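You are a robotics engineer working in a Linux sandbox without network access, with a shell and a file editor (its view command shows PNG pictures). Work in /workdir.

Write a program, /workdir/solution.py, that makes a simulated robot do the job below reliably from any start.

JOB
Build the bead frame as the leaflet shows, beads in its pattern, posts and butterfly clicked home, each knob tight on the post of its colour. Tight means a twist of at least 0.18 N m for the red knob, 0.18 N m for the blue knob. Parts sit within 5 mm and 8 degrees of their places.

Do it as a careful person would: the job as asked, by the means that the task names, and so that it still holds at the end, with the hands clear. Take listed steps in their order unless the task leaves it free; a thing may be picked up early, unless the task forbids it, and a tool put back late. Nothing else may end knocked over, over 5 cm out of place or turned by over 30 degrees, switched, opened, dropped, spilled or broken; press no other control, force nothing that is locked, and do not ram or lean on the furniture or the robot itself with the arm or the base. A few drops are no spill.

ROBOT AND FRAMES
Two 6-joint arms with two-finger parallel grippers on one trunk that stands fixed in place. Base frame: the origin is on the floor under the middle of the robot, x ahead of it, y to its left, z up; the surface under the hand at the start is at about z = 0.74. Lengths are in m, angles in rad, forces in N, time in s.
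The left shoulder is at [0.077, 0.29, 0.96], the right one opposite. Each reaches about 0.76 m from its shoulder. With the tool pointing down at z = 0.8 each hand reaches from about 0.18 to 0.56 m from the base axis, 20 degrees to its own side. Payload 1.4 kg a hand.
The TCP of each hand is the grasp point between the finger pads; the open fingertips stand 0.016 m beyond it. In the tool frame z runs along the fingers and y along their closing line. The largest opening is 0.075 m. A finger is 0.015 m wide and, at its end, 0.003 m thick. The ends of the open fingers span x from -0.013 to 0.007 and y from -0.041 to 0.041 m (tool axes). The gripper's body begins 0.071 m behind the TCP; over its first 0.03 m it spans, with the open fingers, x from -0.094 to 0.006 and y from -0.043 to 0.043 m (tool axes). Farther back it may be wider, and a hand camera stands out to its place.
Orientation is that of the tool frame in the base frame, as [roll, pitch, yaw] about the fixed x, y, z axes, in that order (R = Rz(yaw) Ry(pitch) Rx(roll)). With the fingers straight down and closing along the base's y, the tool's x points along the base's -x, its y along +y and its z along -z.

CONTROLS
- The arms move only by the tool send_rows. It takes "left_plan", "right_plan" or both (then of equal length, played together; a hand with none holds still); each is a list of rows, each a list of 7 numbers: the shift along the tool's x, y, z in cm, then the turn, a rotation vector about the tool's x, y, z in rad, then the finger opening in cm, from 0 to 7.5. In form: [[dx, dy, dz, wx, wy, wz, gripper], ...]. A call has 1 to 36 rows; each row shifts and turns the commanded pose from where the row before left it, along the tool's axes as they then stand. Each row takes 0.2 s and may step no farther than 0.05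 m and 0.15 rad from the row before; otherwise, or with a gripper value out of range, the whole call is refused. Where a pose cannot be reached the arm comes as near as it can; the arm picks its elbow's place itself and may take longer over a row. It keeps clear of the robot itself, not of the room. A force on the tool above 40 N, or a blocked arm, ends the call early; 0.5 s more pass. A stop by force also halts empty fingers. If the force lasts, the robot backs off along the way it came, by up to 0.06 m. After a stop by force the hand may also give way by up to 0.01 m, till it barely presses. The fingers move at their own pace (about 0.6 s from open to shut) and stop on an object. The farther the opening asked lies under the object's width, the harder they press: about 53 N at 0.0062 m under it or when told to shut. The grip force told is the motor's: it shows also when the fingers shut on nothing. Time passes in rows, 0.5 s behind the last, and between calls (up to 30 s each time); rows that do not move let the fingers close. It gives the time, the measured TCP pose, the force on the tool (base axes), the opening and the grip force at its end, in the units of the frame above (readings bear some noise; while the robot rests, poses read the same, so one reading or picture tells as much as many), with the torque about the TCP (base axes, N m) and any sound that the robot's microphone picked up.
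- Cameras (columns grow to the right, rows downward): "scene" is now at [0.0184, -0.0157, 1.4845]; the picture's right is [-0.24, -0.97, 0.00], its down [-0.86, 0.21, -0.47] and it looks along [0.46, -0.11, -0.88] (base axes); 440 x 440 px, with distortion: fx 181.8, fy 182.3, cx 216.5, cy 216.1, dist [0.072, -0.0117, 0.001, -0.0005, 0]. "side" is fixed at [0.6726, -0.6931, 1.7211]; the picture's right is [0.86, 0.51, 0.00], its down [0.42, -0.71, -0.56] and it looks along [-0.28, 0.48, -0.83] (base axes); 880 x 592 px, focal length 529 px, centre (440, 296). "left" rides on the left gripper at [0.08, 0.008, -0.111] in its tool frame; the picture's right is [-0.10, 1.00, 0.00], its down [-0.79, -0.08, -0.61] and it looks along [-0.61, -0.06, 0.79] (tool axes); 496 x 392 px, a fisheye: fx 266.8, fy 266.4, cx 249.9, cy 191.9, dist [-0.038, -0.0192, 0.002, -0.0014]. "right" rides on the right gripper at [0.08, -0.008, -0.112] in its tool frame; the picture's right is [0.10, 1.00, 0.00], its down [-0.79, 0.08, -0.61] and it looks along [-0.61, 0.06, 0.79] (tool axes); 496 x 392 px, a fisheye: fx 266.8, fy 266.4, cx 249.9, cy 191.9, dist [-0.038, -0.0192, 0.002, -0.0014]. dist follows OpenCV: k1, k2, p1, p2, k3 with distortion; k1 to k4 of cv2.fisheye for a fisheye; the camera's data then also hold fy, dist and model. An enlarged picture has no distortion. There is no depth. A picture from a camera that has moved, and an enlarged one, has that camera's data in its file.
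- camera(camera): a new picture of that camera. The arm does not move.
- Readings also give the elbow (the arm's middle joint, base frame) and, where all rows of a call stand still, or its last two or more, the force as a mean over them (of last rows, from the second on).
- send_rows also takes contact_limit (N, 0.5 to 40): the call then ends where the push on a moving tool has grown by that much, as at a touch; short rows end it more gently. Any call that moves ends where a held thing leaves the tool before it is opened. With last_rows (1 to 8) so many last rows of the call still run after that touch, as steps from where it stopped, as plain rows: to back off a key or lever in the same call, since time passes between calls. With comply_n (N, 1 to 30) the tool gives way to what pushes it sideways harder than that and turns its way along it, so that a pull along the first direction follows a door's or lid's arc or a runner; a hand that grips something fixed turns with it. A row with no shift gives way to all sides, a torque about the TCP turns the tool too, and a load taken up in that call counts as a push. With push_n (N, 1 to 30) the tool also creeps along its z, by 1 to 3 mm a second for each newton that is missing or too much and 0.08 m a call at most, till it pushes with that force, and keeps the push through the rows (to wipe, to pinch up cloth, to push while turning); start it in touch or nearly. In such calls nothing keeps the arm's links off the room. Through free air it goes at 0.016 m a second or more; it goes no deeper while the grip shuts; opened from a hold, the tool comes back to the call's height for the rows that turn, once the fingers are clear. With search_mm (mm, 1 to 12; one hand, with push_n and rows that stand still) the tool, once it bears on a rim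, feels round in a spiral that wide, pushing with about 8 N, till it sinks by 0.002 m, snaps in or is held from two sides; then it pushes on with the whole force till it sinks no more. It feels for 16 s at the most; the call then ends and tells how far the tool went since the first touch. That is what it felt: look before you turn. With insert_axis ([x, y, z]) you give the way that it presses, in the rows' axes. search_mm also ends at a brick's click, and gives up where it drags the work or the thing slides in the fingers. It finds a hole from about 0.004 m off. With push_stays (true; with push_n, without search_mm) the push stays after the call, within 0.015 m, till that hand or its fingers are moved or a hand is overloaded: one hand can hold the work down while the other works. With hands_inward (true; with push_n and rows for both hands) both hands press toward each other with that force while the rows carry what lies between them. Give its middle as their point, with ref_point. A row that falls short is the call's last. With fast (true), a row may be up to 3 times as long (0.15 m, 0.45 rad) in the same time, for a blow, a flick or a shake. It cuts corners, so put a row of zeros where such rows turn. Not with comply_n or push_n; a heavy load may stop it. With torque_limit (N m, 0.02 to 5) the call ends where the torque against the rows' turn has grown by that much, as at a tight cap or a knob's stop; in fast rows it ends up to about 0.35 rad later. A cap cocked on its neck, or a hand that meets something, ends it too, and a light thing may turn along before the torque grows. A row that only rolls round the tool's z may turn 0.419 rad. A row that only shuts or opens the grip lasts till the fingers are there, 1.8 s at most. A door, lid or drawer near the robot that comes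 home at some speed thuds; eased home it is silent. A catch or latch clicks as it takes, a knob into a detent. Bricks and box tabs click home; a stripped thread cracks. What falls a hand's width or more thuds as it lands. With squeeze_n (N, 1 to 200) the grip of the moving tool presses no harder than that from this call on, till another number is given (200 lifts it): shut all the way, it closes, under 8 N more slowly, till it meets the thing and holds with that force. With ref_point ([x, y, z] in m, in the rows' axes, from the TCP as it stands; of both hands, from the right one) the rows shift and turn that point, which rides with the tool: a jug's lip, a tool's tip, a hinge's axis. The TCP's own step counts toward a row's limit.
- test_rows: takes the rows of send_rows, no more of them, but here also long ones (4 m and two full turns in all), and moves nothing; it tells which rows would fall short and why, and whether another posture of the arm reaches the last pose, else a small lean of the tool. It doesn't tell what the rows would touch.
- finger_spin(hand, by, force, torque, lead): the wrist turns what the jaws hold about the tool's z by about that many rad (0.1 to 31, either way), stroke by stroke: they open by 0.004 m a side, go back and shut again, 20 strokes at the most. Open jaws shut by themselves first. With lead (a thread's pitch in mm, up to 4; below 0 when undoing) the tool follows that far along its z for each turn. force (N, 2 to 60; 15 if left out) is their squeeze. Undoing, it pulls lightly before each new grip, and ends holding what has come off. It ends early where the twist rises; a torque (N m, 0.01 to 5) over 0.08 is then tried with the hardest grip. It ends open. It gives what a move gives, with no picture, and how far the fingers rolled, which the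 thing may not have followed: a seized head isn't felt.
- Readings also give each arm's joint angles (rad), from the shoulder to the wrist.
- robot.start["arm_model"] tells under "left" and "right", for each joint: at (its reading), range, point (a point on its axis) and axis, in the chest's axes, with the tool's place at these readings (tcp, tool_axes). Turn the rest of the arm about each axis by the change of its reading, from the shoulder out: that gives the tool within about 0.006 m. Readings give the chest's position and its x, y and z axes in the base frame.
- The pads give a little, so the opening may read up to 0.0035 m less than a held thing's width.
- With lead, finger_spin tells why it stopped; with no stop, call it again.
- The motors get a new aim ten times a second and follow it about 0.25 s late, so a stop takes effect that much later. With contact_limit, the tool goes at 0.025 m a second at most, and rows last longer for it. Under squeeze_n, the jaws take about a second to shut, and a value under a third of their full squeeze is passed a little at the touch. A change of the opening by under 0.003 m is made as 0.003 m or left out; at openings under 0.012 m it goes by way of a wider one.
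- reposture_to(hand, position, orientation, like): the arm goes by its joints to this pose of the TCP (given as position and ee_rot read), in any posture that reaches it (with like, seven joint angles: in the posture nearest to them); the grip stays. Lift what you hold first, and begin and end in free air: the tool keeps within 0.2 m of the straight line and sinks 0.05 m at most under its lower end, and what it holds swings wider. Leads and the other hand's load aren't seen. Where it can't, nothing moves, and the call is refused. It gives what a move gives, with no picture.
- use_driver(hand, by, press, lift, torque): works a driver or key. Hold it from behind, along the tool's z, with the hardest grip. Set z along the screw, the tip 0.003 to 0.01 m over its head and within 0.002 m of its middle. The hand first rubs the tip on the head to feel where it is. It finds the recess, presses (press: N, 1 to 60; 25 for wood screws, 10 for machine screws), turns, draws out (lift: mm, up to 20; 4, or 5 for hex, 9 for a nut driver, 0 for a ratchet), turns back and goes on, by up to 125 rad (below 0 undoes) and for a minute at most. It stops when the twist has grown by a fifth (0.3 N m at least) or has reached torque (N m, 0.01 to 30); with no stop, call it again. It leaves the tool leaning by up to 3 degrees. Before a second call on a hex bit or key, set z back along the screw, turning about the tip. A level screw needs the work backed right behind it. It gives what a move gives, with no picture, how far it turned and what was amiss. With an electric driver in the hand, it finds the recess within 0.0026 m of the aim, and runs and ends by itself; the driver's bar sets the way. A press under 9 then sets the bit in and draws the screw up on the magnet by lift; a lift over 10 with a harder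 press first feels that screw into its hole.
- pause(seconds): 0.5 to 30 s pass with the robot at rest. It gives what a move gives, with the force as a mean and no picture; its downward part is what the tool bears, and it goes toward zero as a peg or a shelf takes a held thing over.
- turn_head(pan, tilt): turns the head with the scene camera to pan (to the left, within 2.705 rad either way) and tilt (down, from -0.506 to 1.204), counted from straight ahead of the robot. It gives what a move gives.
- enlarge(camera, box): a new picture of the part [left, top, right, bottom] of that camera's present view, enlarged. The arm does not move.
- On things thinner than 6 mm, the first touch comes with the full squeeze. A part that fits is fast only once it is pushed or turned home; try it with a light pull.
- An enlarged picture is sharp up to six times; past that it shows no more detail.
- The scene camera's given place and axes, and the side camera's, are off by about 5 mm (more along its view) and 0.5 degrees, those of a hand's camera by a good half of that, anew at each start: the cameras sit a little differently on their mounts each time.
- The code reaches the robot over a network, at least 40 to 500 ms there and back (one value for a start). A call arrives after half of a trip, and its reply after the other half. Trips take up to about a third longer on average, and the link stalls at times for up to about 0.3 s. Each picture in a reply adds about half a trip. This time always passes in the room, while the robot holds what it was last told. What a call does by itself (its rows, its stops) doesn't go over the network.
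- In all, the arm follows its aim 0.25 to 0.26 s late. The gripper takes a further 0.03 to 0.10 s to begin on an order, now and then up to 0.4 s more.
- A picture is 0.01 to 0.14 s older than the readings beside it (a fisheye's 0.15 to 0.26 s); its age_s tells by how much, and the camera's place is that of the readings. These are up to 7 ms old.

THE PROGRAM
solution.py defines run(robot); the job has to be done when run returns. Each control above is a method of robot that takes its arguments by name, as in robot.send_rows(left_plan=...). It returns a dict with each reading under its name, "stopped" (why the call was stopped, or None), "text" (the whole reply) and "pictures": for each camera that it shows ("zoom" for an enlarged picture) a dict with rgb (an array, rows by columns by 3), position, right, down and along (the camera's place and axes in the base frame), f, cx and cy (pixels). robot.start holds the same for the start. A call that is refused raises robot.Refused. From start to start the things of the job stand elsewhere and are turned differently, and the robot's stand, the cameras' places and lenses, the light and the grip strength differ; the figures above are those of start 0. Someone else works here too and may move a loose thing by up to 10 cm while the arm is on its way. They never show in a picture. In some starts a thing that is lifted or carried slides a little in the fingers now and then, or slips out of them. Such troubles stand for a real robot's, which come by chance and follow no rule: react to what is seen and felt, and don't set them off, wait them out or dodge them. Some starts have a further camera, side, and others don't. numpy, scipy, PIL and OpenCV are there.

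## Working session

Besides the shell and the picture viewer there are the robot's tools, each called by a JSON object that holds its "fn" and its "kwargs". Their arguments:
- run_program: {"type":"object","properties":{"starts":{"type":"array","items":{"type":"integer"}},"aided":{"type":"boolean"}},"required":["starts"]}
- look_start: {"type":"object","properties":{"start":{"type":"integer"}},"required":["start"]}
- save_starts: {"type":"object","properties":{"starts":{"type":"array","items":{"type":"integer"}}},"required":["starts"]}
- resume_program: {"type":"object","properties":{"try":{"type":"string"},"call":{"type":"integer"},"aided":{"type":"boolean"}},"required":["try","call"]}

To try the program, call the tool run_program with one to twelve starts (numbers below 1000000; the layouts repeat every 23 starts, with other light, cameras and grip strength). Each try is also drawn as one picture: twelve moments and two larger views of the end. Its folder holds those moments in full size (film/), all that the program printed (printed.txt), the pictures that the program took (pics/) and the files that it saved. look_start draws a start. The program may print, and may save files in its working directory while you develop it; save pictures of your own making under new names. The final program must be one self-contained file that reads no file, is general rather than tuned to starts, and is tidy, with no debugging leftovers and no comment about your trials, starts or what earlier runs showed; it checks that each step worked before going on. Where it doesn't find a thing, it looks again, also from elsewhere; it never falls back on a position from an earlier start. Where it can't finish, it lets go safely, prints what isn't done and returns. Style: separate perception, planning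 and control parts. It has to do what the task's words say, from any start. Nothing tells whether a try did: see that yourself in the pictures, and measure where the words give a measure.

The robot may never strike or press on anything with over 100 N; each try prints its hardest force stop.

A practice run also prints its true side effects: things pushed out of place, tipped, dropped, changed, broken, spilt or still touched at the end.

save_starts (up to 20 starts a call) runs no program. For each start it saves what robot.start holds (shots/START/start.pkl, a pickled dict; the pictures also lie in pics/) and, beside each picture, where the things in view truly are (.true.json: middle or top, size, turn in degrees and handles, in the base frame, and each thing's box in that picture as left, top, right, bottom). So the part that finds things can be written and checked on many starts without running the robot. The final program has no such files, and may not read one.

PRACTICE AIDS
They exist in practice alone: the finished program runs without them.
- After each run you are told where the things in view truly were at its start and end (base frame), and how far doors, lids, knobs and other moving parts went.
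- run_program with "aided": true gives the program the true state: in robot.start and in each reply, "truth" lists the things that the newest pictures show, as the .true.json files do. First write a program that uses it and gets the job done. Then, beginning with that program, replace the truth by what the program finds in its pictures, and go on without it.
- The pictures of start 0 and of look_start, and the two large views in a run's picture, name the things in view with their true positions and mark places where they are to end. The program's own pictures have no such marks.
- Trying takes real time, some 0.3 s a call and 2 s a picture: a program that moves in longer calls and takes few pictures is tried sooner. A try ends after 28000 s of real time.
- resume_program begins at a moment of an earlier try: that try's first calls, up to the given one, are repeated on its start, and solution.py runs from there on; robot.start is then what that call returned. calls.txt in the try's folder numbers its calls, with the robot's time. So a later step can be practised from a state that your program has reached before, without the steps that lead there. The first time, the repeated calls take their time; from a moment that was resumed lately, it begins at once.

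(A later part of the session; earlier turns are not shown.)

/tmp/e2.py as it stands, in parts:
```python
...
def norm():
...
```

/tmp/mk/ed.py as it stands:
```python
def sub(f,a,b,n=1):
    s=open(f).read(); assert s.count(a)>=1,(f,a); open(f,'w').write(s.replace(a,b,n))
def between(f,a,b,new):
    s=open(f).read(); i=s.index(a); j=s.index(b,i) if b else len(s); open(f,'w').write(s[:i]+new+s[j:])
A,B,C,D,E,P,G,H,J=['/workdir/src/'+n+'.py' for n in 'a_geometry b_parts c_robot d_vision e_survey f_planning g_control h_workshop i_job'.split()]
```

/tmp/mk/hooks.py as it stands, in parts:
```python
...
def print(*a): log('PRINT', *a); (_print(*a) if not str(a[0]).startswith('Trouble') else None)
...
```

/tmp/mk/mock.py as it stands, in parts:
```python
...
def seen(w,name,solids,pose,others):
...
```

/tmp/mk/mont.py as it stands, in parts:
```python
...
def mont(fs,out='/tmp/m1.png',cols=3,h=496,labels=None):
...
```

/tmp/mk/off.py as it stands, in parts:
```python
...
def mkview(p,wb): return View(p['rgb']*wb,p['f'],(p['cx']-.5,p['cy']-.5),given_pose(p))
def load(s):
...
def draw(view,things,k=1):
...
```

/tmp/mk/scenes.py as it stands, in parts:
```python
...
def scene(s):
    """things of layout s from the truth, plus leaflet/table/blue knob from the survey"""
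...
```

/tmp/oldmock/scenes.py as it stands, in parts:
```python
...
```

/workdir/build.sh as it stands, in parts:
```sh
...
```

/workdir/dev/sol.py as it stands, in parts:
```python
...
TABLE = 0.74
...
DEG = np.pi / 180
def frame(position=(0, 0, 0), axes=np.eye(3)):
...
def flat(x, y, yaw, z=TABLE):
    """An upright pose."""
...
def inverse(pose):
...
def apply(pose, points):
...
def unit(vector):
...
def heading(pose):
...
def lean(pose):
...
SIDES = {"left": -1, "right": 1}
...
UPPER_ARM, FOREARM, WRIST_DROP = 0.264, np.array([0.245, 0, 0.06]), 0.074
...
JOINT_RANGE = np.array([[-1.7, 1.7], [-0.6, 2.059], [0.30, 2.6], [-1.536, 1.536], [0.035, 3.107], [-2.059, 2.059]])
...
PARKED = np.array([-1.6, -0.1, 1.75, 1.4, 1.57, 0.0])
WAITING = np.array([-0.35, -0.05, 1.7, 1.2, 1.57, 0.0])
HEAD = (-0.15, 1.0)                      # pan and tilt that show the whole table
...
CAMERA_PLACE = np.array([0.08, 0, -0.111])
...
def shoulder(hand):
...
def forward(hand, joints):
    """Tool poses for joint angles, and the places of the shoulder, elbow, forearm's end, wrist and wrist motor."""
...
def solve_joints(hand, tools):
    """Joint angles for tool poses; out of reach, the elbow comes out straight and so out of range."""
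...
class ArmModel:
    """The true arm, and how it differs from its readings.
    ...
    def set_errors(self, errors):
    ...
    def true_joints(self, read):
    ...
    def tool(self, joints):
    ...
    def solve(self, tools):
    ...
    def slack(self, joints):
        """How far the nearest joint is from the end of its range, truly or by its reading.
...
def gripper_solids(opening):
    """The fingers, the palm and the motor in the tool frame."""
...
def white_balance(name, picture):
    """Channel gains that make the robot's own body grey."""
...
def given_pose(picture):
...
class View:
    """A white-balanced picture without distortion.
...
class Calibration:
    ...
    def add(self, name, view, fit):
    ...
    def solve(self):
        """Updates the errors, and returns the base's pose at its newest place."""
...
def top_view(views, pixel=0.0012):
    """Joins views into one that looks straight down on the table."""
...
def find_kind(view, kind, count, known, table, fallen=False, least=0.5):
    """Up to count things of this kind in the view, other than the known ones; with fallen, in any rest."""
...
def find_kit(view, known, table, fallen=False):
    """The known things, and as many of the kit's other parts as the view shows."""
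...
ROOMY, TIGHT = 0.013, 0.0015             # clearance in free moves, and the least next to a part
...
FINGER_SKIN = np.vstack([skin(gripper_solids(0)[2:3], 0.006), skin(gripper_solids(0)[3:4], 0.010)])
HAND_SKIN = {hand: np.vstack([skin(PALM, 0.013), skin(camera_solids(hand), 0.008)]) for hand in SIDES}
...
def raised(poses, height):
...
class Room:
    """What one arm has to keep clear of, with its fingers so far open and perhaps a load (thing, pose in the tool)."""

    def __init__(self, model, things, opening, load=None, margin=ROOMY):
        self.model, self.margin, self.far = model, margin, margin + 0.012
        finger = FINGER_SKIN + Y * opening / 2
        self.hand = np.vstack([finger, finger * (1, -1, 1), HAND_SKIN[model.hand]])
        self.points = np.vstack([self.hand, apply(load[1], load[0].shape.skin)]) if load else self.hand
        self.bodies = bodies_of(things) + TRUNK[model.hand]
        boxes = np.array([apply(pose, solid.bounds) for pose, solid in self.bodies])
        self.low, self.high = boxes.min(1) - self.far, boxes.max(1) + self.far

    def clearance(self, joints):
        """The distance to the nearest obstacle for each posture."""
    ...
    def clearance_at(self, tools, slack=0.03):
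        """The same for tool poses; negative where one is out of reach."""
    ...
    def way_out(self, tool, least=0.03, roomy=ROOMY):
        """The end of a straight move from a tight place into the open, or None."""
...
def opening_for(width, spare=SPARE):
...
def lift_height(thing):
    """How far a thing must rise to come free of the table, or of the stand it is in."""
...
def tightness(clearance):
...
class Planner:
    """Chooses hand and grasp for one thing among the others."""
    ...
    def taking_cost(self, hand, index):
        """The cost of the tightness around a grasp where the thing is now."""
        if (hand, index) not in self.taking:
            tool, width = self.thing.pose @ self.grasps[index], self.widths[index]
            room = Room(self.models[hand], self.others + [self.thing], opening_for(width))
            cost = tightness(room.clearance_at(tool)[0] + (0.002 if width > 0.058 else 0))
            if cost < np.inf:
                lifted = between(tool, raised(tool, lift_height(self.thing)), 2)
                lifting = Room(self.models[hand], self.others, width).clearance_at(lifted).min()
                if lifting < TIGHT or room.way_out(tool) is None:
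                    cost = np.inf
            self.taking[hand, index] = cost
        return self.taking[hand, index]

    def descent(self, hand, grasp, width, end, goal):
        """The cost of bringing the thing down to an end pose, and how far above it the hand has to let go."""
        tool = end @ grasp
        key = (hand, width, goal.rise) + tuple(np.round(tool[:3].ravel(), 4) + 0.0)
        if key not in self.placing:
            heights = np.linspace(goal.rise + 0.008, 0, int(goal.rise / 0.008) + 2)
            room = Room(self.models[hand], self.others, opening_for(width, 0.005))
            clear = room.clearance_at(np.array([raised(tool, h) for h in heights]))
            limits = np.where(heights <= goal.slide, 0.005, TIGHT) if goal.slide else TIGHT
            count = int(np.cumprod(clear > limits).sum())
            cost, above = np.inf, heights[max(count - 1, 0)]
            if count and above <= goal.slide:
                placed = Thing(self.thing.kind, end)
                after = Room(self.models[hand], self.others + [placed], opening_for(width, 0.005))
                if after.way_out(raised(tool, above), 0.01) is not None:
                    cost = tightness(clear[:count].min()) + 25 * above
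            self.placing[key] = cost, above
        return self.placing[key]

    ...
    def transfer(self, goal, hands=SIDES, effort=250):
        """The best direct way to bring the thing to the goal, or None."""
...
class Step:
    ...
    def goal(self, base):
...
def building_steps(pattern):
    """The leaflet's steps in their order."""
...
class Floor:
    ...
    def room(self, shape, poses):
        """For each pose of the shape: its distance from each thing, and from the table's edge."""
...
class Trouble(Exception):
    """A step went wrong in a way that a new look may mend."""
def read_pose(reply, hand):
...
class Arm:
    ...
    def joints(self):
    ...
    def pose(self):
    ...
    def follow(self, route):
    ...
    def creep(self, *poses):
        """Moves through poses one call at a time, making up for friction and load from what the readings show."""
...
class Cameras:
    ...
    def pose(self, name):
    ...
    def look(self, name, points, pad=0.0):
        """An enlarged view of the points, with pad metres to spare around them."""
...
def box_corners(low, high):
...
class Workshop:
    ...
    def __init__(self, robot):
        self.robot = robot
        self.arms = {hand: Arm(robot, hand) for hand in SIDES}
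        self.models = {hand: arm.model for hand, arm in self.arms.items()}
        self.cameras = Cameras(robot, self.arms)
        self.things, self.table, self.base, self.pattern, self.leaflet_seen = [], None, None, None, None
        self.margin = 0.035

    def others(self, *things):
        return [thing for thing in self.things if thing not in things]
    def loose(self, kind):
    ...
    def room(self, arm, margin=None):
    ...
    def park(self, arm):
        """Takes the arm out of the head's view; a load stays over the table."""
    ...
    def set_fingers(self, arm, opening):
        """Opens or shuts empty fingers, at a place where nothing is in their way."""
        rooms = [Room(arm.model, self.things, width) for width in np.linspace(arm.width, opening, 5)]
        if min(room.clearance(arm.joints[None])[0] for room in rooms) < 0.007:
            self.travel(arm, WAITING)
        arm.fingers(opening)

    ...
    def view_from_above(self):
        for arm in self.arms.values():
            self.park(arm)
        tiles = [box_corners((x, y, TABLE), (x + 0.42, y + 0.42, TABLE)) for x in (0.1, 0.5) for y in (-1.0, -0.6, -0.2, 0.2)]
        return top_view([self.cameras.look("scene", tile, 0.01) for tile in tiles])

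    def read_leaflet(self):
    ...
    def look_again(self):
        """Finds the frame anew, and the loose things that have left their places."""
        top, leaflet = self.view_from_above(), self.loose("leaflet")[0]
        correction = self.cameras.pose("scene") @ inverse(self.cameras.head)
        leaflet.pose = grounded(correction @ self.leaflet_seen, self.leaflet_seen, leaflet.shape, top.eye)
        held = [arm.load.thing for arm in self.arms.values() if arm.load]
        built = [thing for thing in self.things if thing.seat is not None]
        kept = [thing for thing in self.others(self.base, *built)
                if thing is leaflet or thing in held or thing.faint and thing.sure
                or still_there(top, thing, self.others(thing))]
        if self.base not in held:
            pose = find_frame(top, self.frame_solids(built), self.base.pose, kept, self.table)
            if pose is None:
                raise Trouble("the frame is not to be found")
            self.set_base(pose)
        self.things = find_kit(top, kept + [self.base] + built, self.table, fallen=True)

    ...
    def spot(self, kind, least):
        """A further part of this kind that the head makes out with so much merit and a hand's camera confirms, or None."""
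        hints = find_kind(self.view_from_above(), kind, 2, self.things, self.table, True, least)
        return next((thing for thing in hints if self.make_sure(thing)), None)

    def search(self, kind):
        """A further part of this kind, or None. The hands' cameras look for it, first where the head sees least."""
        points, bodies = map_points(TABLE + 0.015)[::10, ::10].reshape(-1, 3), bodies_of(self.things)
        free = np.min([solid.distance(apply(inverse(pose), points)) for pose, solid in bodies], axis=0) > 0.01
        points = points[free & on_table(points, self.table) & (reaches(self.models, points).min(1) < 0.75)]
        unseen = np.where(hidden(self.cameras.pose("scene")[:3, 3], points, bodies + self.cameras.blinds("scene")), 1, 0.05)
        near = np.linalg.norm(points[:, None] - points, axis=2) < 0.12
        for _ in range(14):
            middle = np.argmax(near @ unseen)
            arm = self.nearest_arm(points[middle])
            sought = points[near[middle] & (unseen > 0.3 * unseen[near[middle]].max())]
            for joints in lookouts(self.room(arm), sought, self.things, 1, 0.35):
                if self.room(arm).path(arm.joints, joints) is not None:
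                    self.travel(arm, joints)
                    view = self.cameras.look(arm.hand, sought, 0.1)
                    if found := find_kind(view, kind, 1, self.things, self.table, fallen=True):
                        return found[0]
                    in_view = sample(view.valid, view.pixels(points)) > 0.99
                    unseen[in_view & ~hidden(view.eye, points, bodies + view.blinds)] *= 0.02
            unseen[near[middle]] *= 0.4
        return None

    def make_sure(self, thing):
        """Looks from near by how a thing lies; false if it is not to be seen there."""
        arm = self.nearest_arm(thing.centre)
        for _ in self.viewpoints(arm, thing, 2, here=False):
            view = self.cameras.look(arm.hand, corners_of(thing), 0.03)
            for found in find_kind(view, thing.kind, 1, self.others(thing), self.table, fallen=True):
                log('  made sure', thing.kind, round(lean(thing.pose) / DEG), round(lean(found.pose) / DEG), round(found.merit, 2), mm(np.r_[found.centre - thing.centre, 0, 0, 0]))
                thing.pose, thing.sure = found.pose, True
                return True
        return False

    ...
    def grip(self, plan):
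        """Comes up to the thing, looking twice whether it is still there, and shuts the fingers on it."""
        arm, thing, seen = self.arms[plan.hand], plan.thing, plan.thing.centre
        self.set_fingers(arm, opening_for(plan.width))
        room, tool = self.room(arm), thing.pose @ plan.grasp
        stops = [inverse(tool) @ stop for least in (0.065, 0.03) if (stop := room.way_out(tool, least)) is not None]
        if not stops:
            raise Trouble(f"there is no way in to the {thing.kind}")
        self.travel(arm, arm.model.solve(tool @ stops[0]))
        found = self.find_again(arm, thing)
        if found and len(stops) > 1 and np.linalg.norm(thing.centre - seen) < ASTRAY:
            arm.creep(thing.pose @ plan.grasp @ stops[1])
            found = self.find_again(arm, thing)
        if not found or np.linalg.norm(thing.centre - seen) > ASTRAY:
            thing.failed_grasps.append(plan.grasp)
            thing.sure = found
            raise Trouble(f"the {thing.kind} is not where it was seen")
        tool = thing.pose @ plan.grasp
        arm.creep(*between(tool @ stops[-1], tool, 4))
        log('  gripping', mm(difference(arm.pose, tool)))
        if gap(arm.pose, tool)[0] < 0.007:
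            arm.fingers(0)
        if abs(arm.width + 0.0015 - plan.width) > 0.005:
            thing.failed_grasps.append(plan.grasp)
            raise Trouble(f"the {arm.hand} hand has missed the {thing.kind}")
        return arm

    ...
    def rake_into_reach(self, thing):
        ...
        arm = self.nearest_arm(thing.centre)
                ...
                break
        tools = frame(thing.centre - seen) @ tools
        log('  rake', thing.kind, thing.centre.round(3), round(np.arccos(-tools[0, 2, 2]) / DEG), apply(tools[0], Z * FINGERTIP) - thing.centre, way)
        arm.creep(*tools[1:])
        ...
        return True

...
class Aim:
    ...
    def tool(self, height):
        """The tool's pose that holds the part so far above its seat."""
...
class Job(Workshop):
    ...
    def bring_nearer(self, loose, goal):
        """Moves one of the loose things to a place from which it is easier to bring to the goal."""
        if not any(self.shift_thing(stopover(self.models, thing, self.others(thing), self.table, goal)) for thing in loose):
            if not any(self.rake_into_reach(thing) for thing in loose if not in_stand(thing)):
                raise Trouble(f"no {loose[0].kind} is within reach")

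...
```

View /tmp/m1.png

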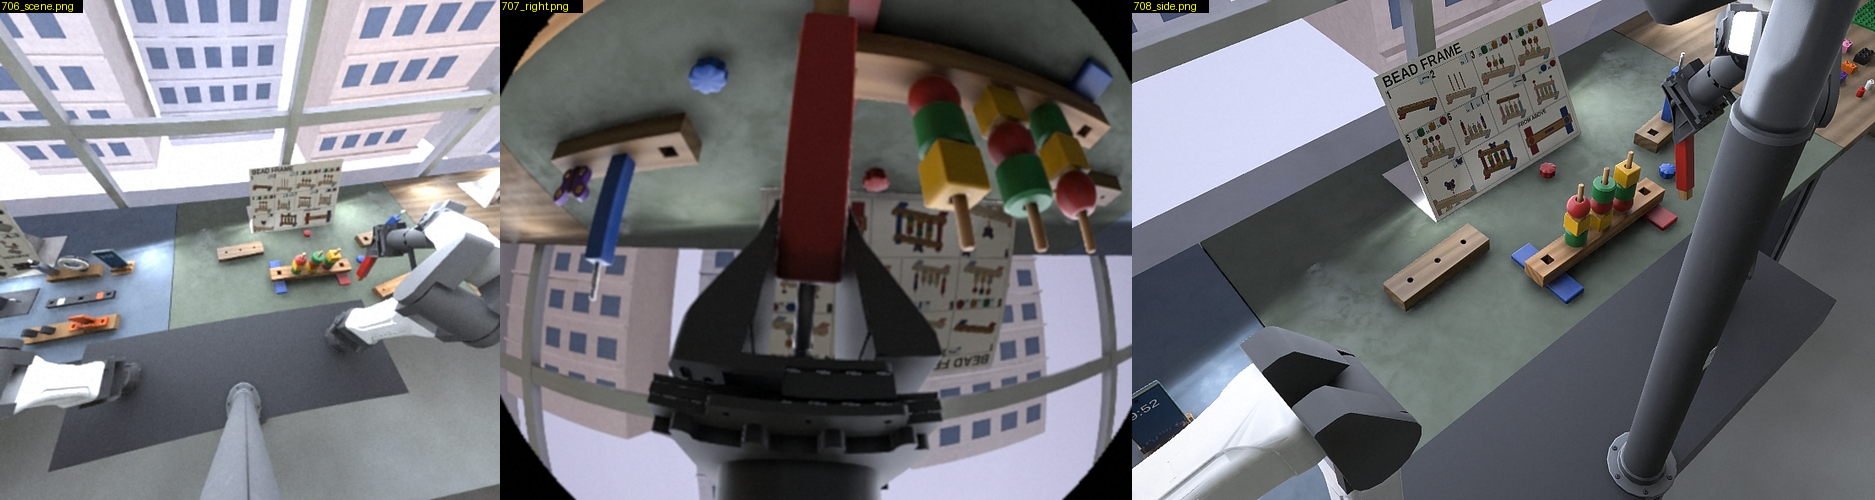

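```bash
cd /workdir/dev; cat > t62.py <<'E'
from off import *
s=pickle.load(open('/workdir/shots/0/start.pkl','rb'))
print(s['arm_model']['right']['range'])
q=np.array([-0.888,-0.04,2.059,0.787,1.091,-0.702])
def own(h,q):
    tool,(root,elbow,end,wrist,motor)=forward(h,q)
    P=apply(tool,HAND_SKIN[h]); u=unit(elbow-root); t=np.clip((P-root)@u,0,UPPER_ARM)
    return np.linalg.norm(P-root-t[:,None]*u,axis=1).min()
T=frame([0.2902,-0.5015,0.9388],Rotation.from_euler('xyz',[2.997,0.562,2.995]).as_matrix())
print(solve_joints('right',T), own('right',q), apply(T,CAMERA_PLACE))
# least distances that other runs have reached
import re
best=[]
for f in glob.glob('/workdir/runs/05[01]_*/pics/*_zoom.json'):
    d=json.load(open(f)); p=np.array(d['position'])
    if p[2]<1.4: best.append((min(np.linalg.norm((p-shoulder(h))[:2]) for h in SIDES),p.round(3).tolist(),f[14:40]))
best.sort(); seen=set()
for b in best:
    if b[2][:12] not in seen: seen.add(b[2][:12]); print(b)
    if len(seen)>7: break
E
PYTHONPATH=.:$PYTHONPATH python3 t62.py; grep -B12 "a pose is out" ../runs/047_start168/log.txt ../runs/043_start140/log.txt| cut -c1-220
```

```text
[[-2.58309, 3.01942], [-1.53589, 2.05949], [0.0, 0.0], [0.03491, 3.05433], [-1.53589, 1.53589], [0.03491, 3.10669], [-2.05949, 2.05949]]
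[-0.8891 -0.0398  2.06    0.7868  1.0898 -0.7015] 0.1906169779944848 [ 0.163  -0.4989  0.9891]
(np.float64(0.12061214698362681), [0.18, -0.295, 0.947], '051_start216/pics/1337_zoo')
(np.float64(0.12234087624338809), [0.178, -0.332, 1.022], '050_start194/pics/733_zoom')
(np.float64(0.1387962895757664), [0.182, -0.234, 0.98], '051_start217/pics/227_zoom')
(np.float64(0.1428716906878336), [0.202, 0.312, 0.934], '050_start191/pics/708_zoom')
(np.float64(0.1449259466072242), [0.203, -0.278, 1.043], '051_start215/pics/331_zoom')
(np.float64(0.15866395305802763), [0.212, 0.254, 0.916], '050_start184/pics/658_zoom')
(np.float64(0.17273751763875733), [0.226, -0.346, 0.999], '051_start209/pics/256_zoom')
(np.float64(0.1736300089270285), [0.233, 0.311, 0.932], '051_start227/pics/696_zoom')
../runs/043_start140/log.txt-[261 401s]   bear (14.8 -2.6 11.9 | 0.0 0.0 0.0)
../runs/043_start140/log.txt-[261 401s] LEARNED [ 7.9503 -1.7262 -8.    ]
../runs/043_start140/log.txt-[265 405s]   fit rod 1 (-3.0 1.6 -0.7 | 0.4 1.1 -0.0) sup 0.78 mer 0.63 n 95
../runs/043_start140/log.txt-[265 405s]   fit rod 1 (-16.6 5.1 -3.2 | 2.0 7.1 -0.1) sup 0.87 mer 0.88 n 110
../runs/043_start140/log.txt-[266 405s]   refine rod 1 (-9.3 1.9 5.4 | 1.0 4.4 0.0) sup 0.92 mer 0.92 n 196 z 0.7906
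../runs/043_start140/log.txt-[267 405s]   fit base 1 (0.9 -0.8 -0.9 | -0.1 0.3 -0.2) sup 0.99 mer 0.98 n 94
../runs/043_start140/log.txt-[269 405s]   refine base 2 (-0.3 0.0 -0.0 | -0.1 0.3 -0.1) sup 1.00 mer 1.00 n 190 z 0.7390
../runs/043_start140/log.txt-[270 405s]   head view (2.4 1.3 1.5 | -0.0 -0.0 0.1) 0.92 238.0
../runs/043_start140/log.txt-[271 405s]   fit rod 2 (-3.9 0.7 1.7 | 0.3 2.0 0.0) sup 0.67 mer 0.67 n 137
../runs/043_start140/log.txt-[271 405s]   fit rod 2 (-4.7 1.0 11.4 | 1.2 5.7 0.1) sup 0.50 mer 0.53 n 136
../runs/043_start140/log.txt-[271 405s]   fit rod 2 (-3.8 0.8 10.2 | 1.4 6.7 0.1) sup 0.83 mer 0.85 n 132
../runs/043_start140/log.txt-[272 405s]   refine rod 2 (0.1 0.0 5.7 | 0.5 1.3 -0.1) sup 0.91 mer 0.85 n 222 z 0.8066
../runs/043_start140/log.txt:[274 411s] PRINT Trouble: a pose is out of the right arm's reach.
```

```bash
cd /workdir/dev; cat > t63.py <<'E'
from off import *
s=pickle.load(open('/workdir/shots/0/start.pkl','rb'))
mount={h:inverse(read_pose(s,h))@given_pose(s['pictures'][h]) for h in SIDES}
R=[]
for f in glob.glob('/workdir/runs/05[01]_*/pics/*_zoom.json')+glob.glob('/workdir/runs/04[78]_*/pics/*_zoom.json'):
    d=json.load(open(f))
    if d['position'][2]<1.4:
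        P=given_pose(d)
        for h in SIDES:
            q=solve_joints(h,P@inverse(mount[h]))
            if np.all(q>JOINT_RANGE[:,0]-.05) and np.all(q<JOINT_RANGE[:,1]+.05) and SIDES[h]*P[1,3]<-0.1: R.append((q[2],h,q.round(2),f[14:40]))
R.sort(key=lambda r:-r[0]); seen=set()
for r in R:
    if r[3][:12] not in seen: seen.add(r[3][:12]); print(r)
    if len(seen)>8: break
E
PYTHONPATH=.:$PYTHONPATH python3 t63.py; grep -B8 "a pose is out" ../runs/048_start169/log.txt ../runs/047_start168/log.txt ../runs/048_start188/log.txt| cut -c1-220
```

```text
(np.float64(2.6230805695043), 'left', array([ 0.38,  0.22,  2.62, -0.38,  1.99,  0.73]), '048_start196/pics/1241_zoo')
(np.float64(2.6023364650490444), 'left', array([ 0.28, -0.16,  2.6 ,  0.33,  2.53,  1.32]), '048_start171/pics/733_zoom')
(np.float64(2.5574757919245323), 'left', array([0.39, 0.14, 2.56, 0.39, 2.6 , 1.72]), '050_start194/pics/741_zoom')
(np.float64(2.4689954541162713), 'right', array([-0.99, -0.3 ,  2.47,  0.35,  0.81, -0.69]), '051_start215/pics/754_zoom')
(np.float64(2.461821074219394), 'right', array([-0.36,  0.12,  2.46,  0.3 ,  1.87,  0.92]), '048_start154/pics/907_zoom')
(np.float64(2.4558166945240734), 'right', array([-0.36,  0.12,  2.46,  0.3 ,  1.86,  0.92]), '051_start223/pics/915_zoom')
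(np.float64(2.4542272851331415), 'right', array([-0.36,  0.14,  2.45,  0.3 ,  1.85,  0.91]), '047_start154/pics/919_zoom')
(np.float64(2.435678836972587), 'right', array([ 0.12,  0.15,  2.44,  0.52,  1.51, -0.03]), '048_start193/pics/1264_zoo')
(np.float64(2.4290696296928953), 'right', array([ 0.11,  0.15,  2.43,  0.52,  1.51, -0.03]), '051_start216/pics/1339_zoo')
../runs/048_start169/log.txt-[1388 1751s] BUILD 17 butterfly
../runs/048_start169/log.txt-[1388 1751s] empty_hand
../runs/048_start169/log.txt-[1388 1751s]   plan right butterfly [ 0.466 -0.791  0.79 ] slant 65 cost 5.3 to [ 0.24 -0.58  0.74]
../runs/048_start169/log.txt-[1388 1751s] take right
../runs/048_start169/log.txt-[1392 1759s]   fit butterfly 1 (-3.6 2.4 -1.4 | -0.1 -0.0 5.4) sup 0.81 mer 0.79 n 157
../runs/048_start169/log.txt-[1392 1759s]   fit butterfly 1 (-3.3 2.2 -1.3 | -0.3 -1.3 3.8) sup 0.82 mer 0.80 n 157
../runs/048_start169/log.txt-[1395 1761s]   fit butterfly 1 (-1.2 -0.1 -1.0 | 0.1 0.0 -0.0) sup 0.79 mer 0.77 n 173
../runs/048_start169/log.txt-[1395 1761s]   fit butterfly 1 (-1.6 -0.1 -1.0 | 0.0 0.4 0.5) sup 0.80 mer 0.76 n 172
../runs/048_start169/log.txt:[1398 1765s] PRINT Trouble: a pose is out of the right arm's reach.
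```

```bash
cd /workdir/dev; cat > t64.py <<'E'
from scenes import *
s=pickle.load(open('/workdir/shots/0/start.pkl','rb'))
errs=[(k,v) for k,v in pickle.load(open('/tmp/errs.pkl','rb')).items() if k%23==8]
things,table=scene(8)
for k,v in errs:
    models={h:ArmModel(h,inverse(read_pose(s,h))@given_pose(s['pictures'][h])) for h in SIDES}
    for h in SIDES: models[h].set_errors(v[h])
    m=models['right']; print(k,m.shift*1000)
    base=[t for t in things if t.kind=='base'][0]; base.pose=flat(0.33,-0.339,np.pi/2)
    steps=building_steps([['ball','cube','drum'],['drum','ball','cube'],['cube','drum','ball']])
    for st in steps[12:14]:
        t=[t for t in things if t.kind==st.kind][0]
        p=Planner(models,t,[o for o in things if o is not t and not(o.kind=='red post' and st.kind=='blue post')]).transfer(st.goal(base.pose))
        T=t.pose@p.grasp; out=unit((T[:3,3]-shoulder('right'))*(1,1,0))
        print(st.kind,round(p.cost,2),T[:3,3],np.arccos(-T[2,2])/DEG,m.solve(raised(T,.038)))
        print([[round(float(m.slack(m.solve(frame(out*d)@raised(T,h)))),2) for d in (0,.004,.008,.012,.016,.02,.03)] for h in (0,.038)])
d=json.load(open('/workdir/runs/051_start215/pics/683_zoom.json')); T=given_pose(d)@inverse(m.given_mount); print(T,solve_joints('right',T))
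d=json.load(open('/workdir/runs/051_start215/pics/764_zoom.json')); T=given_pose(d)@inverse(m.given_mount); print(T,solve_joints('right',T))
E
PYTHONPATH=.:$PYTHONPATH python3 t64.py
```

```text
77 [-1.593   9.1858  2.5653]
red post 0.55 [ 0.448 -0.649  0.885] 30.00000000000003 [-0.6693  0.8049  0.9652  0.9892  1.9396  0.7035]
[[0.59, 0.55, 0.5, 0.45, 0.4, 0.34, 0.16], [0.43, 0.37, 0.31, 0.25, 0.17, 0.08, -0.44]]
blue post 0.97 [ 0.4556 -0.7105  0.884 ] 40.00000000000002 [-0.7158  0.8804  0.8979  0.8113  2.0245  0.5973]
[[0.49, 0.44, 0.38, 0.32, 0.25, 0.18, -0.11], [0.32, 0.25, 0.17, 0.08, -0.03, -0.21, -0.18]]
146 [ 0.9922  8.1859 -1.4856]
red post 0.55 [ 0.448 -0.649  0.885] 30.00000000000003 [-0.6696  0.8016  0.9648  0.9896  1.9384  0.7037]
[[0.63, 0.59, 0.54, 0.5, 0.45, 0.39, 0.23], [0.46, 0.41, 0.35, 0.29, 0.22, 0.14, -0.26]]
blue post 0.97 [ 0.4556 -0.7105  0.884 ] 40.00000000000002 [-0.7161  0.8773  0.8975  0.8119  2.0233  0.5978]
[[0.54, 0.49, 0.44, 0.38, 0.32, 0.25, 0.01], [0.36, 0.3, 0.23, 0.15, 0.05, -0.1, -0.18]]
[[-0.0368  0.9971  0.0674  0.4475]
 [ 0.9467  0.0563 -0.3171 -0.633 ]
 [-0.32    0.0521 -0.946   0.9358]
 [ 0.      0.      0.      1.    ]] [-0.7055  0.936   0.6263  1.3142  1.7698  0.7908]
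[[-0.0279  0.9932  0.1133  0.4548]
 [ 0.8682  0.0802 -0.4897 -0.6867]
 [-0.4955  0.0847 -0.8645  0.9346]
 [ 0.      0.      0.      1.    ]] [-0.7386  0.9228  0.6983  1.0744  1.8607  0.708 ]
```

```bash
cd /workdir/dev; cat > t65.py <<'E'
from scenes import *
from PIL import Image
P='/workdir/runs/051_start215/pics/'
def pic(n,k='zoom'):
    f=P+f'{n:03d}_{k}.json'; d=json.load(open(f)); d['rgb']=np.array(Image.open(f[:-4]+'png').convert('RGB')); return d
s=pickle.load(open('/workdir/shots/0/start.pkl','rb'))
errs=[(k,v) for k,v in pickle.load(open('/tmp/errs.pkl','rb')).items() if k%23==8]
things,table=scene(8); others=[t for t in things if t.kind!='rail']
wb=white_balance('right',pic(0,'right')); ims=[]
for k,v in errs:
    m=ArmModel('right',inverse(read_pose(s,'right'))@given_pose(s['pictures']['right'])); m.set_errors(v['right'])
    p=pic(101); view=mkview(p,wb); tool=m.tool(m.true_joints(solve_joints('right',given_pose(p)@inverse(m.given_mount)))); view=View(p['rgb']*wb,p['f'],(p['cx']-.5,p['cy']-.5),tool@m.mount,[(tool,x) for x in gripper_solids(.075)])
    for fallen in (True,False):
        F=find_kind(view,'rail',3,others,table,fallen)
        for t in F: print(k,fallen,t.centre,round(heading(t.pose)/DEG),lean(t.pose)/DEG,round(t.merit,2))
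        ims.append(draw(view,F))
mont(ims,cols=4,h=450)
E
PYTHONPATH=.:$PYTHONPATH python3 t65.py
```

```text
77 True [ 0.2339 -0.7463  0.76  ] 104 90.0 0.88
77 False [ 0.2089 -0.6387  0.754 ] 104 0.0 0.79
146 True [ 0.2369 -0.7426  0.76  ] 104 90.0 0.89
146 False [ 0.2383 -0.7413  0.754 ] 104 0.0 0.87
```

```bash
cd /workdir; cd dev; cat > /tmp/e1.py <<'E'
from ed import *
sub(C,'WAITING = np.array','LEANING = np.array([-1.6, 0.65, 1.05, 1.4, 1.57, 0.0])           # beside the robot; the elbow hides none of the table\nWAITING = np.array')
sub(P,'''    """What one arm has to keep clear of, with its fingers so far open and perhaps a load (thing, pose in the tool)."""

    def __init__(self, model, things, opening, load=None, margin=ROOMY):''','''    """What one arm has to keep clear of, at one or more openings and perhaps with a load (thing, pose in the tool)."""

    def __init__(self, model, things, openings, load=None, margin=ROOMY):''')
sub(P,'finger = FINGER_SKIN + Y * opening / 2','finger = np.vstack([FINGER_SKIN + Y * opening / 2 for opening in np.atleast_1d(openings)])')
sub(P,'''        """The cost of the tightness around a grasp where the thing is now."""''','''        """The cost of the tightness around a grasp where the thing is now, with the fingers open and shut."""''')
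sub(P,'''                lifted = between(tool, raised(tool, lift_height(self.thing)), 2)
                lifting = Room(self.models[hand], self.others, width).clearance_at(lifted).min()
                if lifting < TIGHT or room.way_out(tool) is None:
                    cost = np.inf
''','''                lifting = np.array([raised(tool, share * lift_height(self.thing)) for share in (0, 0.5, 1)])
                shut = Room(self.models[hand], self.others, width).clearance_at(lifting)
                cost = max(cost, tightness(shut[0]))
                if shut.min() < TIGHT or room.way_out(tool) is None:
                    cost = np.inf
''')
sub(P,'''            room = Room(self.models[hand], self.others, opening_for(width, 0.005))
            clear''','''            room = Room(self.models[hand], self.others, (width, opening_for(width, 0.005)))
            clear''')
sub(H,'''        rooms = [Room(arm.model, self.things, width) for width in np.linspace(arm.width, opening, 5)]
        if min(room.clearance(arm.joints[None])[0] for room in rooms) < 0.007:''','''        if Room(arm.model, self.things, np.linspace(arm.width, opening, 5)).clearance(arm.joints[None])[0] < 0.007:''')
sub(H,'''        for arm in self.arms.values():
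            self.park(arm)
        tiles = [box_corners((x, y, TABLE), (x + 0.42, y + 0.42, TABLE)) for x in (0.1, 0.5) for y in (-1.0, -0.6, -0.2, 0.2)]
        return top_view([self.cameras.look("scene", tile, 0.01) for tile in tiles])
''','''        """The head's view of the whole table, for which the parked arms lean out of the way."""
        for arm in self.arms.values():
            self.park(arm)
        leaning = [arm for arm in self.arms.values() if arm.parked]
        for arm in leaning:
            arm.follow(np.array([arm.joints, LEANING]))
        tiles = [box_corners((x, y, TABLE), (x + 0.42, y + 0.42, TABLE)) for x in (0.1, 0.5) for y in (-1.0, -0.6, -0.2, 0.2)]
        views = [self.cameras.look("scene", tile, 0.01) for tile in tiles]
        for arm in leaning:
            arm.follow(np.array([arm.joints, PARKED]))
        return top_view(views)
''')
sub(H,'''        self.margin = 0.035
''','''        self.margin = 0.035
        self.touched = False                                    # till a hand has touched something, nothing has fallen over
''')
sub(H,'self.things = find_kit(top, kept + [self.base] + built, self.table, fallen=True)','self.things = find_kit(top, kept + [self.base] + built, self.table, self.touched)')
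sub(H,'self.things, self.table, True, least)','self.things, self.table, self.touched, least)')
sub(H,'find_kind(view, kind, 1, self.things, self.table, fallen=True)','find_kind(view, kind, 1, self.things, self.table, self.touched)')
sub(H,'self.others(thing), self.table, fallen=True)','self.others(thing), self.table, self.touched)')
sub(H,'''        tool = thing.pose @ plan.grasp
        arm.creep(*between(tool @ stops[-1], tool, 4))''','''        tool, self.touched = thing.pose @ plan.grasp, True
        arm.creep(*between(tool @ stops[-1], tool, 4))''')
sub(H,'''        tools = frame(thing.centre - seen) @ tools
''','''        tools, self.touched = frame(thing.centre - seen) @ tools, True
''')
sub(J,'''        """Moves one of the loose things to a place from which it is easier to bring to the goal."""''','''        """Moves one of the loose things to a place from which it is easier to bring to the goal.

        If there is no way to do so, they may have been misjudged; they are then to be found anew.
        """''')
sub(J,'''                raise Trouble(f"no {loose[0].kind} is within reach")''','''                self.things = self.others(*(thing for thing in loose if thing is not self.base))
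                raise Trouble(f"no {loose[0].kind} is within reach")''')
E
PYTHONPATH=.:$PYTHONPATH python3 /tmp/e1.py; cd ..; ./build.sh -n; grep -n "fallen" src/*.py | cut -c1-170; grep -n "def stitch" -A22 src/d_vision.py
```

```text
src/e_survey.py:131:def find_kind(view, kind, count, known, table, fallen=False, least=0.5):
src/e_survey.py:132:    """Up to count things of this kind in the view, other than the known ones; with fallen, in any rest."""
src/e_survey.py:134:    rests = [rest for rest in shape.rests if fallen or lean(rest) == 0 and kind not in STAND_DEPTH]
src/e_survey.py:148:            thing.sure = not fallen
src/e_survey.py:187:def find_kit(view, known, table, fallen=False):
src/e_survey.py:195:                things += find_kind(view, kind, missing, things, table, fallen, least if kind == "stand" else 0.5)
src/h_workshop.py:41:        self.touched = False                                    # till a hand has touched something, nothing has fallen over
src/i_job.py:127:        """From afar a fallen part looks much the same on any side, so a hand's camera has the last word."""
149:def stitch(views, axes, focal, middle, size):
150-    """Joins views from one place into a single view with the given axes and lens."""
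151-    joined = View(np.zeros((8, 8, 3)), focal, middle, frame(views[0].eye, axes))
152-    rgb, best = np.zeros(size[::-1] + (3,), np.float32), np.zeros(size[::-1], np.float32)
153-    for view in views:
154-        warp = joined.lens @ axes.T @ view.pose[:3, :3] @ np.linalg.inv(view.lens)
155-        inset = cv2.distanceTransform(view.valid.astype(np.uint8), cv2.DIST_L1, 3)
156-        tile, weight = cv2.warpPerspective(view.rgb, warp, size), cv2.warpPerspective(inset, warp, size)
157-        shared = (weight > 1) & (best > 1)
158-        if shared.sum() > 200:
159-            tile *= np.median(rgb[shared].sum(1) / (tile[shared].sum(1) + 1))
160-        better = weight > best
161-        rgb[better], best[better] = tile[better], weight[better]
162-    return View(rgb, focal, middle, joined.pose, views[0].blinds, best > 1)
163-
164-
165-def spread(pose, shifts, turns, axes=np.eye(3), pivot=None):
166-    """The nudges of one standard deviation, as columns: along and about the axes through the pivot."""
167-    arm = np.zeros(3) if pivot is None else pose[:3, 3] - pivot
168-    return np.block([[axes * shifts, np.cross(axes.T, arm).T * turns], [np.zeros((3, 3)), axes * turns]])
169-
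170-
171-def outline(view, bodies, others):
```

```bash
cd /workdir/dev; mkdir -p /tmp/mk; cp sol.py /tmp/mk/sol.py; cp mock.py scenes.py off.py mont.py /tmp/mk/; cd /tmp/mk; (PYTHONPATH=.:$PYTHONPATH python3 mock.py -r 4 8 0 1 2 3 5 6 7 9 10 11 > a.txt 2>&1 &  PYTHONPATH=.:$PYTHONPATH python3 mock.py -r 12 13 14 15 16 17 18 19 20 21 22 > b.txt 2>&1 ; wait); cut -c1-260 a.txt b.txt
```

```text
4 OK [0, 21] site(0.33,-0.01,90) moves 5 ['(blind rod find_again)'] 33s
8 OK [6, 1] site(0.33,-0.34,90) moves 3 [] 37s
0 OK [-8, -4] site(0.28,0.01,-90) moves 5 [] 36s
1 OK [11, 10] site(0.34,0.02,90) moves 5 ['DRAG drum r0.699', '(blind base sight)'] 36s
2 OK [-2, 10] site(0.38,-0.31,-90) moves 3 [] 29s
3 OK [-15, -22] site(0.34,0.26,90) moves 9 ['(blind blue post find_again) x2'] 35s
5 OK [10, 0] site(0.33,0.01,-90) moves 5 [] 37s
6 OK [-17, 7] site(0.33,0.04,-90) moves 6 [] 28s
7 OK [4, 9] site(0.34,-0.34,-105) moves 6 ['(blind rod check_load) x2'] 39s
9 OK [-8, 8] site(0.34,0.01,-90) moves 6 ['DRAG cube r0.729'] 35s
10 OK [5, 27] site(0.29,-0.33,-90) moves 5 ['(blind red post find_again) x2', '!the red post is not in its place.'] 39s
11 OK [-12, -2] site(0.34,0.02,-90) moves 7 ['DRAG drum r0.700', 'DRAG red knob r0.724'] 39s
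12 OK [19, -12] site(0.34,-0.02,90) moves 5 [] 33s
13 OK [-3, -5] site(0.34,0.01,-90) moves 6 [] 40s
14 OK [7, -11] site(0.34,-0.01,-90) moves 9 ['DRAG blue knob r0.674'] 44s
15 OK [-11, -15] site(0.33,0.01,90) moves 7 ['DRAG blue knob r0.723 x2', '(blind base sight)'] 43s
16 OK [18, 12] site(0.33,0.04,-90) moves 6 ['(blind blue post find_again) x2'] 33s
17 OK [7, -2] site(0.33,-0.04,-90) moves 5 [] 30s
18 OK [1, 0] site(0.30,0.02,-90) moves 6 ['(blind rod find_again) x2', '!the rod is not where it was seen. x2', '(blind rod check_load)'] 36s
19 OK [-14, 17] site(0.33,0.07,-90) moves 8 ['DRAG cube r0.684'] 38s
20 OK [12, 6] site(0.33,0.01,-90) moves 6 [] 32s
21 OK [20, -5] site(0.34,0.02,90) moves 7 ['(blind base sight)'] 37s
22 OK [8, 0] site(0.33,0.05,-90) moves 6 [] 32s
```

```bash
cd /workdir; ./build.sh dev/hooks.py
```

```text
(no output)
```

{"fn": "run_program", "kwargs": {"starts": [208,211,215,240]}}

```text
start 208: the program ran to its end; ended at 2256 s after 1562 calls; force stops 0; side effects: none; picture: runs/054_start208/film.png
truly, at the start (base frame, m): frame base middle [0.53, -0.113, 0.762], turned 82.0 degrees; wooden rod middle [0.591, 0.268, 0.827], turned -176.0 degrees; wooden rod middle [0.595, 0.203, 0.827], turned -176.0 degrees; wooden rod middle [0.599, 0.138, 0.827], turned -176.0 degrees; ball bead middle [0.501, 0.338, 0.757], turned -65.0 degrees; ball bead middle [0.511, 0.15, 0.757], turned 37.0 degrees; ball bead middle [0.316, 0.403, 0.757], turned 58.0 degrees; cube bead middle [0.309, 0.036, 0.757], turned 39.0 degrees; cube bead middle [0.327, 0.259, 0.757], turned -159.0 degrees; cube bead middle [0.307, 0.143, 0.757], turned -140.0 degrees; drum bead middle [0.333, -0.131, 0.757], turned 73.0 degrees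; drum bead middle [0.758, 0.271, 0.757], turned 165.0 degrees; drum bead middle [0.405, 0.326, 0.757], turned 107.0 degrees; top rail middle [0.368, -0.516, 0.754], turned 78.0 degrees; red post middle [0.638, -0.367, 0.843], turned -108.0 degrees; red knob middle [0.375, -0.223, 0.75], turned -75.0 degrees
truly, at the end (base frame, m): frame base middle [0.356, 0.021, 0.762], turned 87.0 degrees; wooden rod middle [0.353, -0.043, 0.842], turned 76.0 degrees; wooden rod middle [0.357, 0.02, 0.842], turned -176.0 degrees; wooden rod middle [0.36, 0.084, 0.842], turned -150.0 degrees; ball bead middle [0.353, -0.043, 0.801], turned -175.0 degrees; ball bead middle [0.356, 0.019, 0.836], turned -121.0 degrees; ball bead middle [0.36, 0.085, 0.871], turned 13.0 degrees; cube bead middle [0.353, -0.042, 0.871], turned 87.0 degrees; cube bead middle [0.36, 0.084, 0.836], turned 177.0 degrees; cube bead middle [0.357, 0.02, 0.801], turned 88.0 degrees; drum bead middle [0.353, -0.043, 0.836], turned -26.0 degrees; drum bead middle [0.358, 0.02, 0.871], turned 41.0 degrees; drum bead middle [0.361, 0.085, 0.801], turned 109.0 degrees; top rail middle [0.357, 0.02, 0.926], turned -93.0 degrees; red post middle [0.35, -0.114, 0.858], turned -93.0 degrees; red knob middle [0.35, -0.114, 0.951], turned -142.0 degrees
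The bead frame is built.

start 211: the program ran to its end; ended at 1825 s after 1468 calls; force stops 0; side effects: none; picture: runs/054_start211/film.png
truly, at the start (base frame, m): frame base middle [0.51, -0.037, 0.762], turned 104.0 degrees; wooden rod middle [0.544, 0.338, 0.827], turned 174.0 degrees; wooden rod middle [0.537, 0.274, 0.827], turned 174.0 degrees; wooden rod middle [0.529, 0.209, 0.827], turned 174.0 degrees; ball bead middle [0.277, 0.05, 0.757], turned -77.0 degrees; ball bead middle [0.399, 0.215, 0.757], turned -15.0 degrees; ball bead middle [0.311, 0.293, 0.757], turned -34.0 degrees; cube bead middle [0.285, 0.115, 0.757], turned 180.0 degrees; cube bead middle [0.415, 0.307, 0.757], turned -39.0 degrees; cube bead middle [0.305, -0.021, 0.757], turned 146.0 degrees; drum bead middle [0.547, 0.484, 0.757], turned 35.0 degrees; drum bead middle [0.447, 0.442, 0.757], turned -147.0 degrees; drum bead middle [0.757, 0.368, 0.757], turned -14.0 degrees; top rail middle [0.35, -0.389, 0.754], turned 91.0 degrees; red post middle [0.55, -0.282, 0.843], turned -83.0 degrees; red knob middle [0.465, -0.509, 0.75], turned -15.0 degrees
truly, at the end (base frame, m): frame base middle [0.342, -0.008, 0.762], turned 92.0 degrees; wooden rod middle [0.341, 0.056, 0.842], turned -170.0 degrees; wooden rod middle [0.344, -0.072, 0.842], turned 121.0 degrees; wooden rod middle [0.342, -0.008, 0.842], turned 151.0 degrees; ball bead middle [0.344, -0.071, 0.801], turned -61.0 degrees; ball bead middle [0.342, -0.007, 0.836], turned -11.0 degrees; ball bead middle [0.342, 0.056, 0.871], turned -59.0 degrees; cube bead middle [0.342, -0.009, 0.801], turned -178.0 degrees; cube bead middle [0.341, 0.057, 0.836], turned -88.0 degrees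; cube bead middle [0.345, -0.072, 0.871], turned 91.0 degrees; drum bead middle [0.343, -0.073, 0.836], turned -111.0 degrees; drum bead middle [0.341, 0.057, 0.801], turned 40.0 degrees; drum bead middle [0.343, -0.007, 0.871], turned -21.0 degrees; top rail middle [0.343, -0.008, 0.926], turned -88.0 degrees; red post middle [0.346, -0.143, 0.858], turned -88.0 degrees; red knob middle [0.346, -0.143, 0.951], turned -46.0 degrees
The bead frame is built.

start 215: the program ran to its end; ended at 1787 s after 1460 calls; force stops 0; side effects: none; picture: runs/054_start215/film.png
truly, at the start (base frame, m): frame base middle [0.299, -0.36, 0.762], turned 93.0 degrees; wooden rod middle [0.466, 0.005, 0.827], turned -176.0 degrees; wooden rod middle [0.471, -0.059, 0.827], turned -176.0 degrees; wooden rod middle [0.475, -0.124, 0.827], turned -176.0 degrees; ball bead middle [0.26, -0.123, 0.757], turned -52.0 degrees; ball bead middle [0.513, -0.278, 0.757], turned 117.0 degrees; ball bead middle [0.337, 0.171, 0.757], turned 170.0 degrees; cube bead middle [0.328, -0.105, 0.757], turned 174.0 degrees; cube bead middle [0.659, -0.036, 0.757], turned 119.0 degrees; cube bead middle [0.39, -0.101, 0.757], turned 32.0 degrees; drum bead middle [0.372, 0.0, 0.757], turned 141.0 degrees; drum bead middle [0.673, 0.053, 0.757], turned 166.0 degrees; drum bead middle [0.239, 0.104, 0.757], turned -49.0 degrees; top rail middle [0.24, -0.727, 0.754], turned 104.0 degrees; red post middle [0.448, -0.649, 0.843], turned -83.0 degrees; red knob middle [0.528, -0.4, 0.75], turned 86.0 degrees
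truly, at the end (base frame, m): frame base middle [0.354, -0.344, 0.762], turned 88.0 degrees; wooden rod middle [0.356, -0.28, 0.842], turned 145.0 degrees; wooden rod middle [0.354, -0.344, 0.842], turned -150.0 degrees; wooden rod middle [0.353, -0.408, 0.842], turned 144.0 degrees; ball bead middle [0.353, -0.407, 0.801], turned 176.0 degrees; ball bead middle [0.354, -0.344, 0.836], turned 94.0 degrees; ball bead middle [0.357, -0.279, 0.871], turned -95.0 degrees; cube bead middle [0.357, -0.279, 0.836], turned 88.0 degrees; cube bead middle [0.353, -0.407, 0.871], turned 86.0 degrees; cube bead middle [0.355, -0.344, 0.801], turned -2.0 degrees; drum bead middle [0.357, -0.279, 0.801], turned -50.0 degrees; drum bead middle [0.353, -0.345, 0.871], turned -166.0 degrees; drum bead middle [0.353, -0.407, 0.836], turned -165.0 degrees; top rail middle [0.355, -0.344, 0.926], turned 88.0 degrees; red post middle [0.351, -0.479, 0.858], turned -92.0 degrees; red knob middle [0.351, -0.479, 0.951], turned 39.0 degrees
The bead frame is built.

start 240: the program ran to its end; ended at 1594 s after 1448 calls; force stops 0; side effects: none; picture: runs/054_start240/film.png
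truly, at the start (base frame, m): frame base middle [0.479, -0.146, 0.762], turned -93.0 degrees; wooden rod middle [0.451, 0.241, 0.827], turned -171.0 degrees; wooden rod middle [0.461, 0.177, 0.827], turned -171.0 degrees; wooden rod middle [0.472, 0.113, 0.827], turned -171.0 degrees; ball bead middle [0.346, 0.067, 0.757], turned 172.0 degrees; ball bead middle [0.347, 0.319, 0.757], turned -75.0 degrees; ball bead middle [0.241, 0.111, 0.757], turned 87.0 degrees; cube bead middle [0.267, 0.006, 0.757], turned -138.0 degrees; cube bead middle [0.421, 0.35, 0.757], turned -49.0 degrees; cube bead middle [0.327, 0.159, 0.757], turned 106.0 degrees; drum bead middle [0.322, -0.087, 0.757], turned -134.0 degrees; drum bead middle [0.252, 0.275, 0.757], turned 118.0 degrees; drum bead middle [0.242, 0.2, 0.757], turned -115.0 degrees; top rail middle [0.297, -0.394, 0.754], turned -85.0 degrees; red post middle [0.481, -0.444, 0.843], turned -91.0 degrees; red knob middle [0.574, -0.514, 0.75], turned 59.0 degrees
truly, at the end (base frame, m): frame base middle [0.3, -0.343, 0.762], turned -92.0 degrees; wooden rod middle [0.303, -0.279, 0.842], turned 92.0 degrees; wooden rod middle [0.298, -0.407, 0.842], turned 32.0 degrees; wooden rod middle [0.3, -0.343, 0.842], turned -136.0 degrees; ball bead middle [0.303, -0.28, 0.801], turned 149.0 degrees; ball bead middle [0.299, -0.406, 0.871], turned -105.0 degrees; ball bead middle [0.3, -0.344, 0.836], turned 172.0 degrees; cube bead middle [0.297, -0.407, 0.836], turned 87.0 degrees; cube bead middle [0.303, -0.279, 0.871], turned -94.0 degrees; cube bead middle [0.301, -0.343, 0.801], turned -93.0 degrees; drum bead middle [0.299, -0.407, 0.801], turned 43.0 degrees; drum bead middle [0.301, -0.343, 0.871], turned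 179.0 degrees; drum bead middle [0.303, -0.279, 0.836], turned 0.0 degrees; top rail middle [0.301, -0.343, 0.926], turned -92.0 degrees; red post middle [0.306, -0.208, 0.858], turned -2.0 degrees; red knob middle [0.306, -0.208, 0.951], turned -149.0 degrees
The bead frame is built.
```

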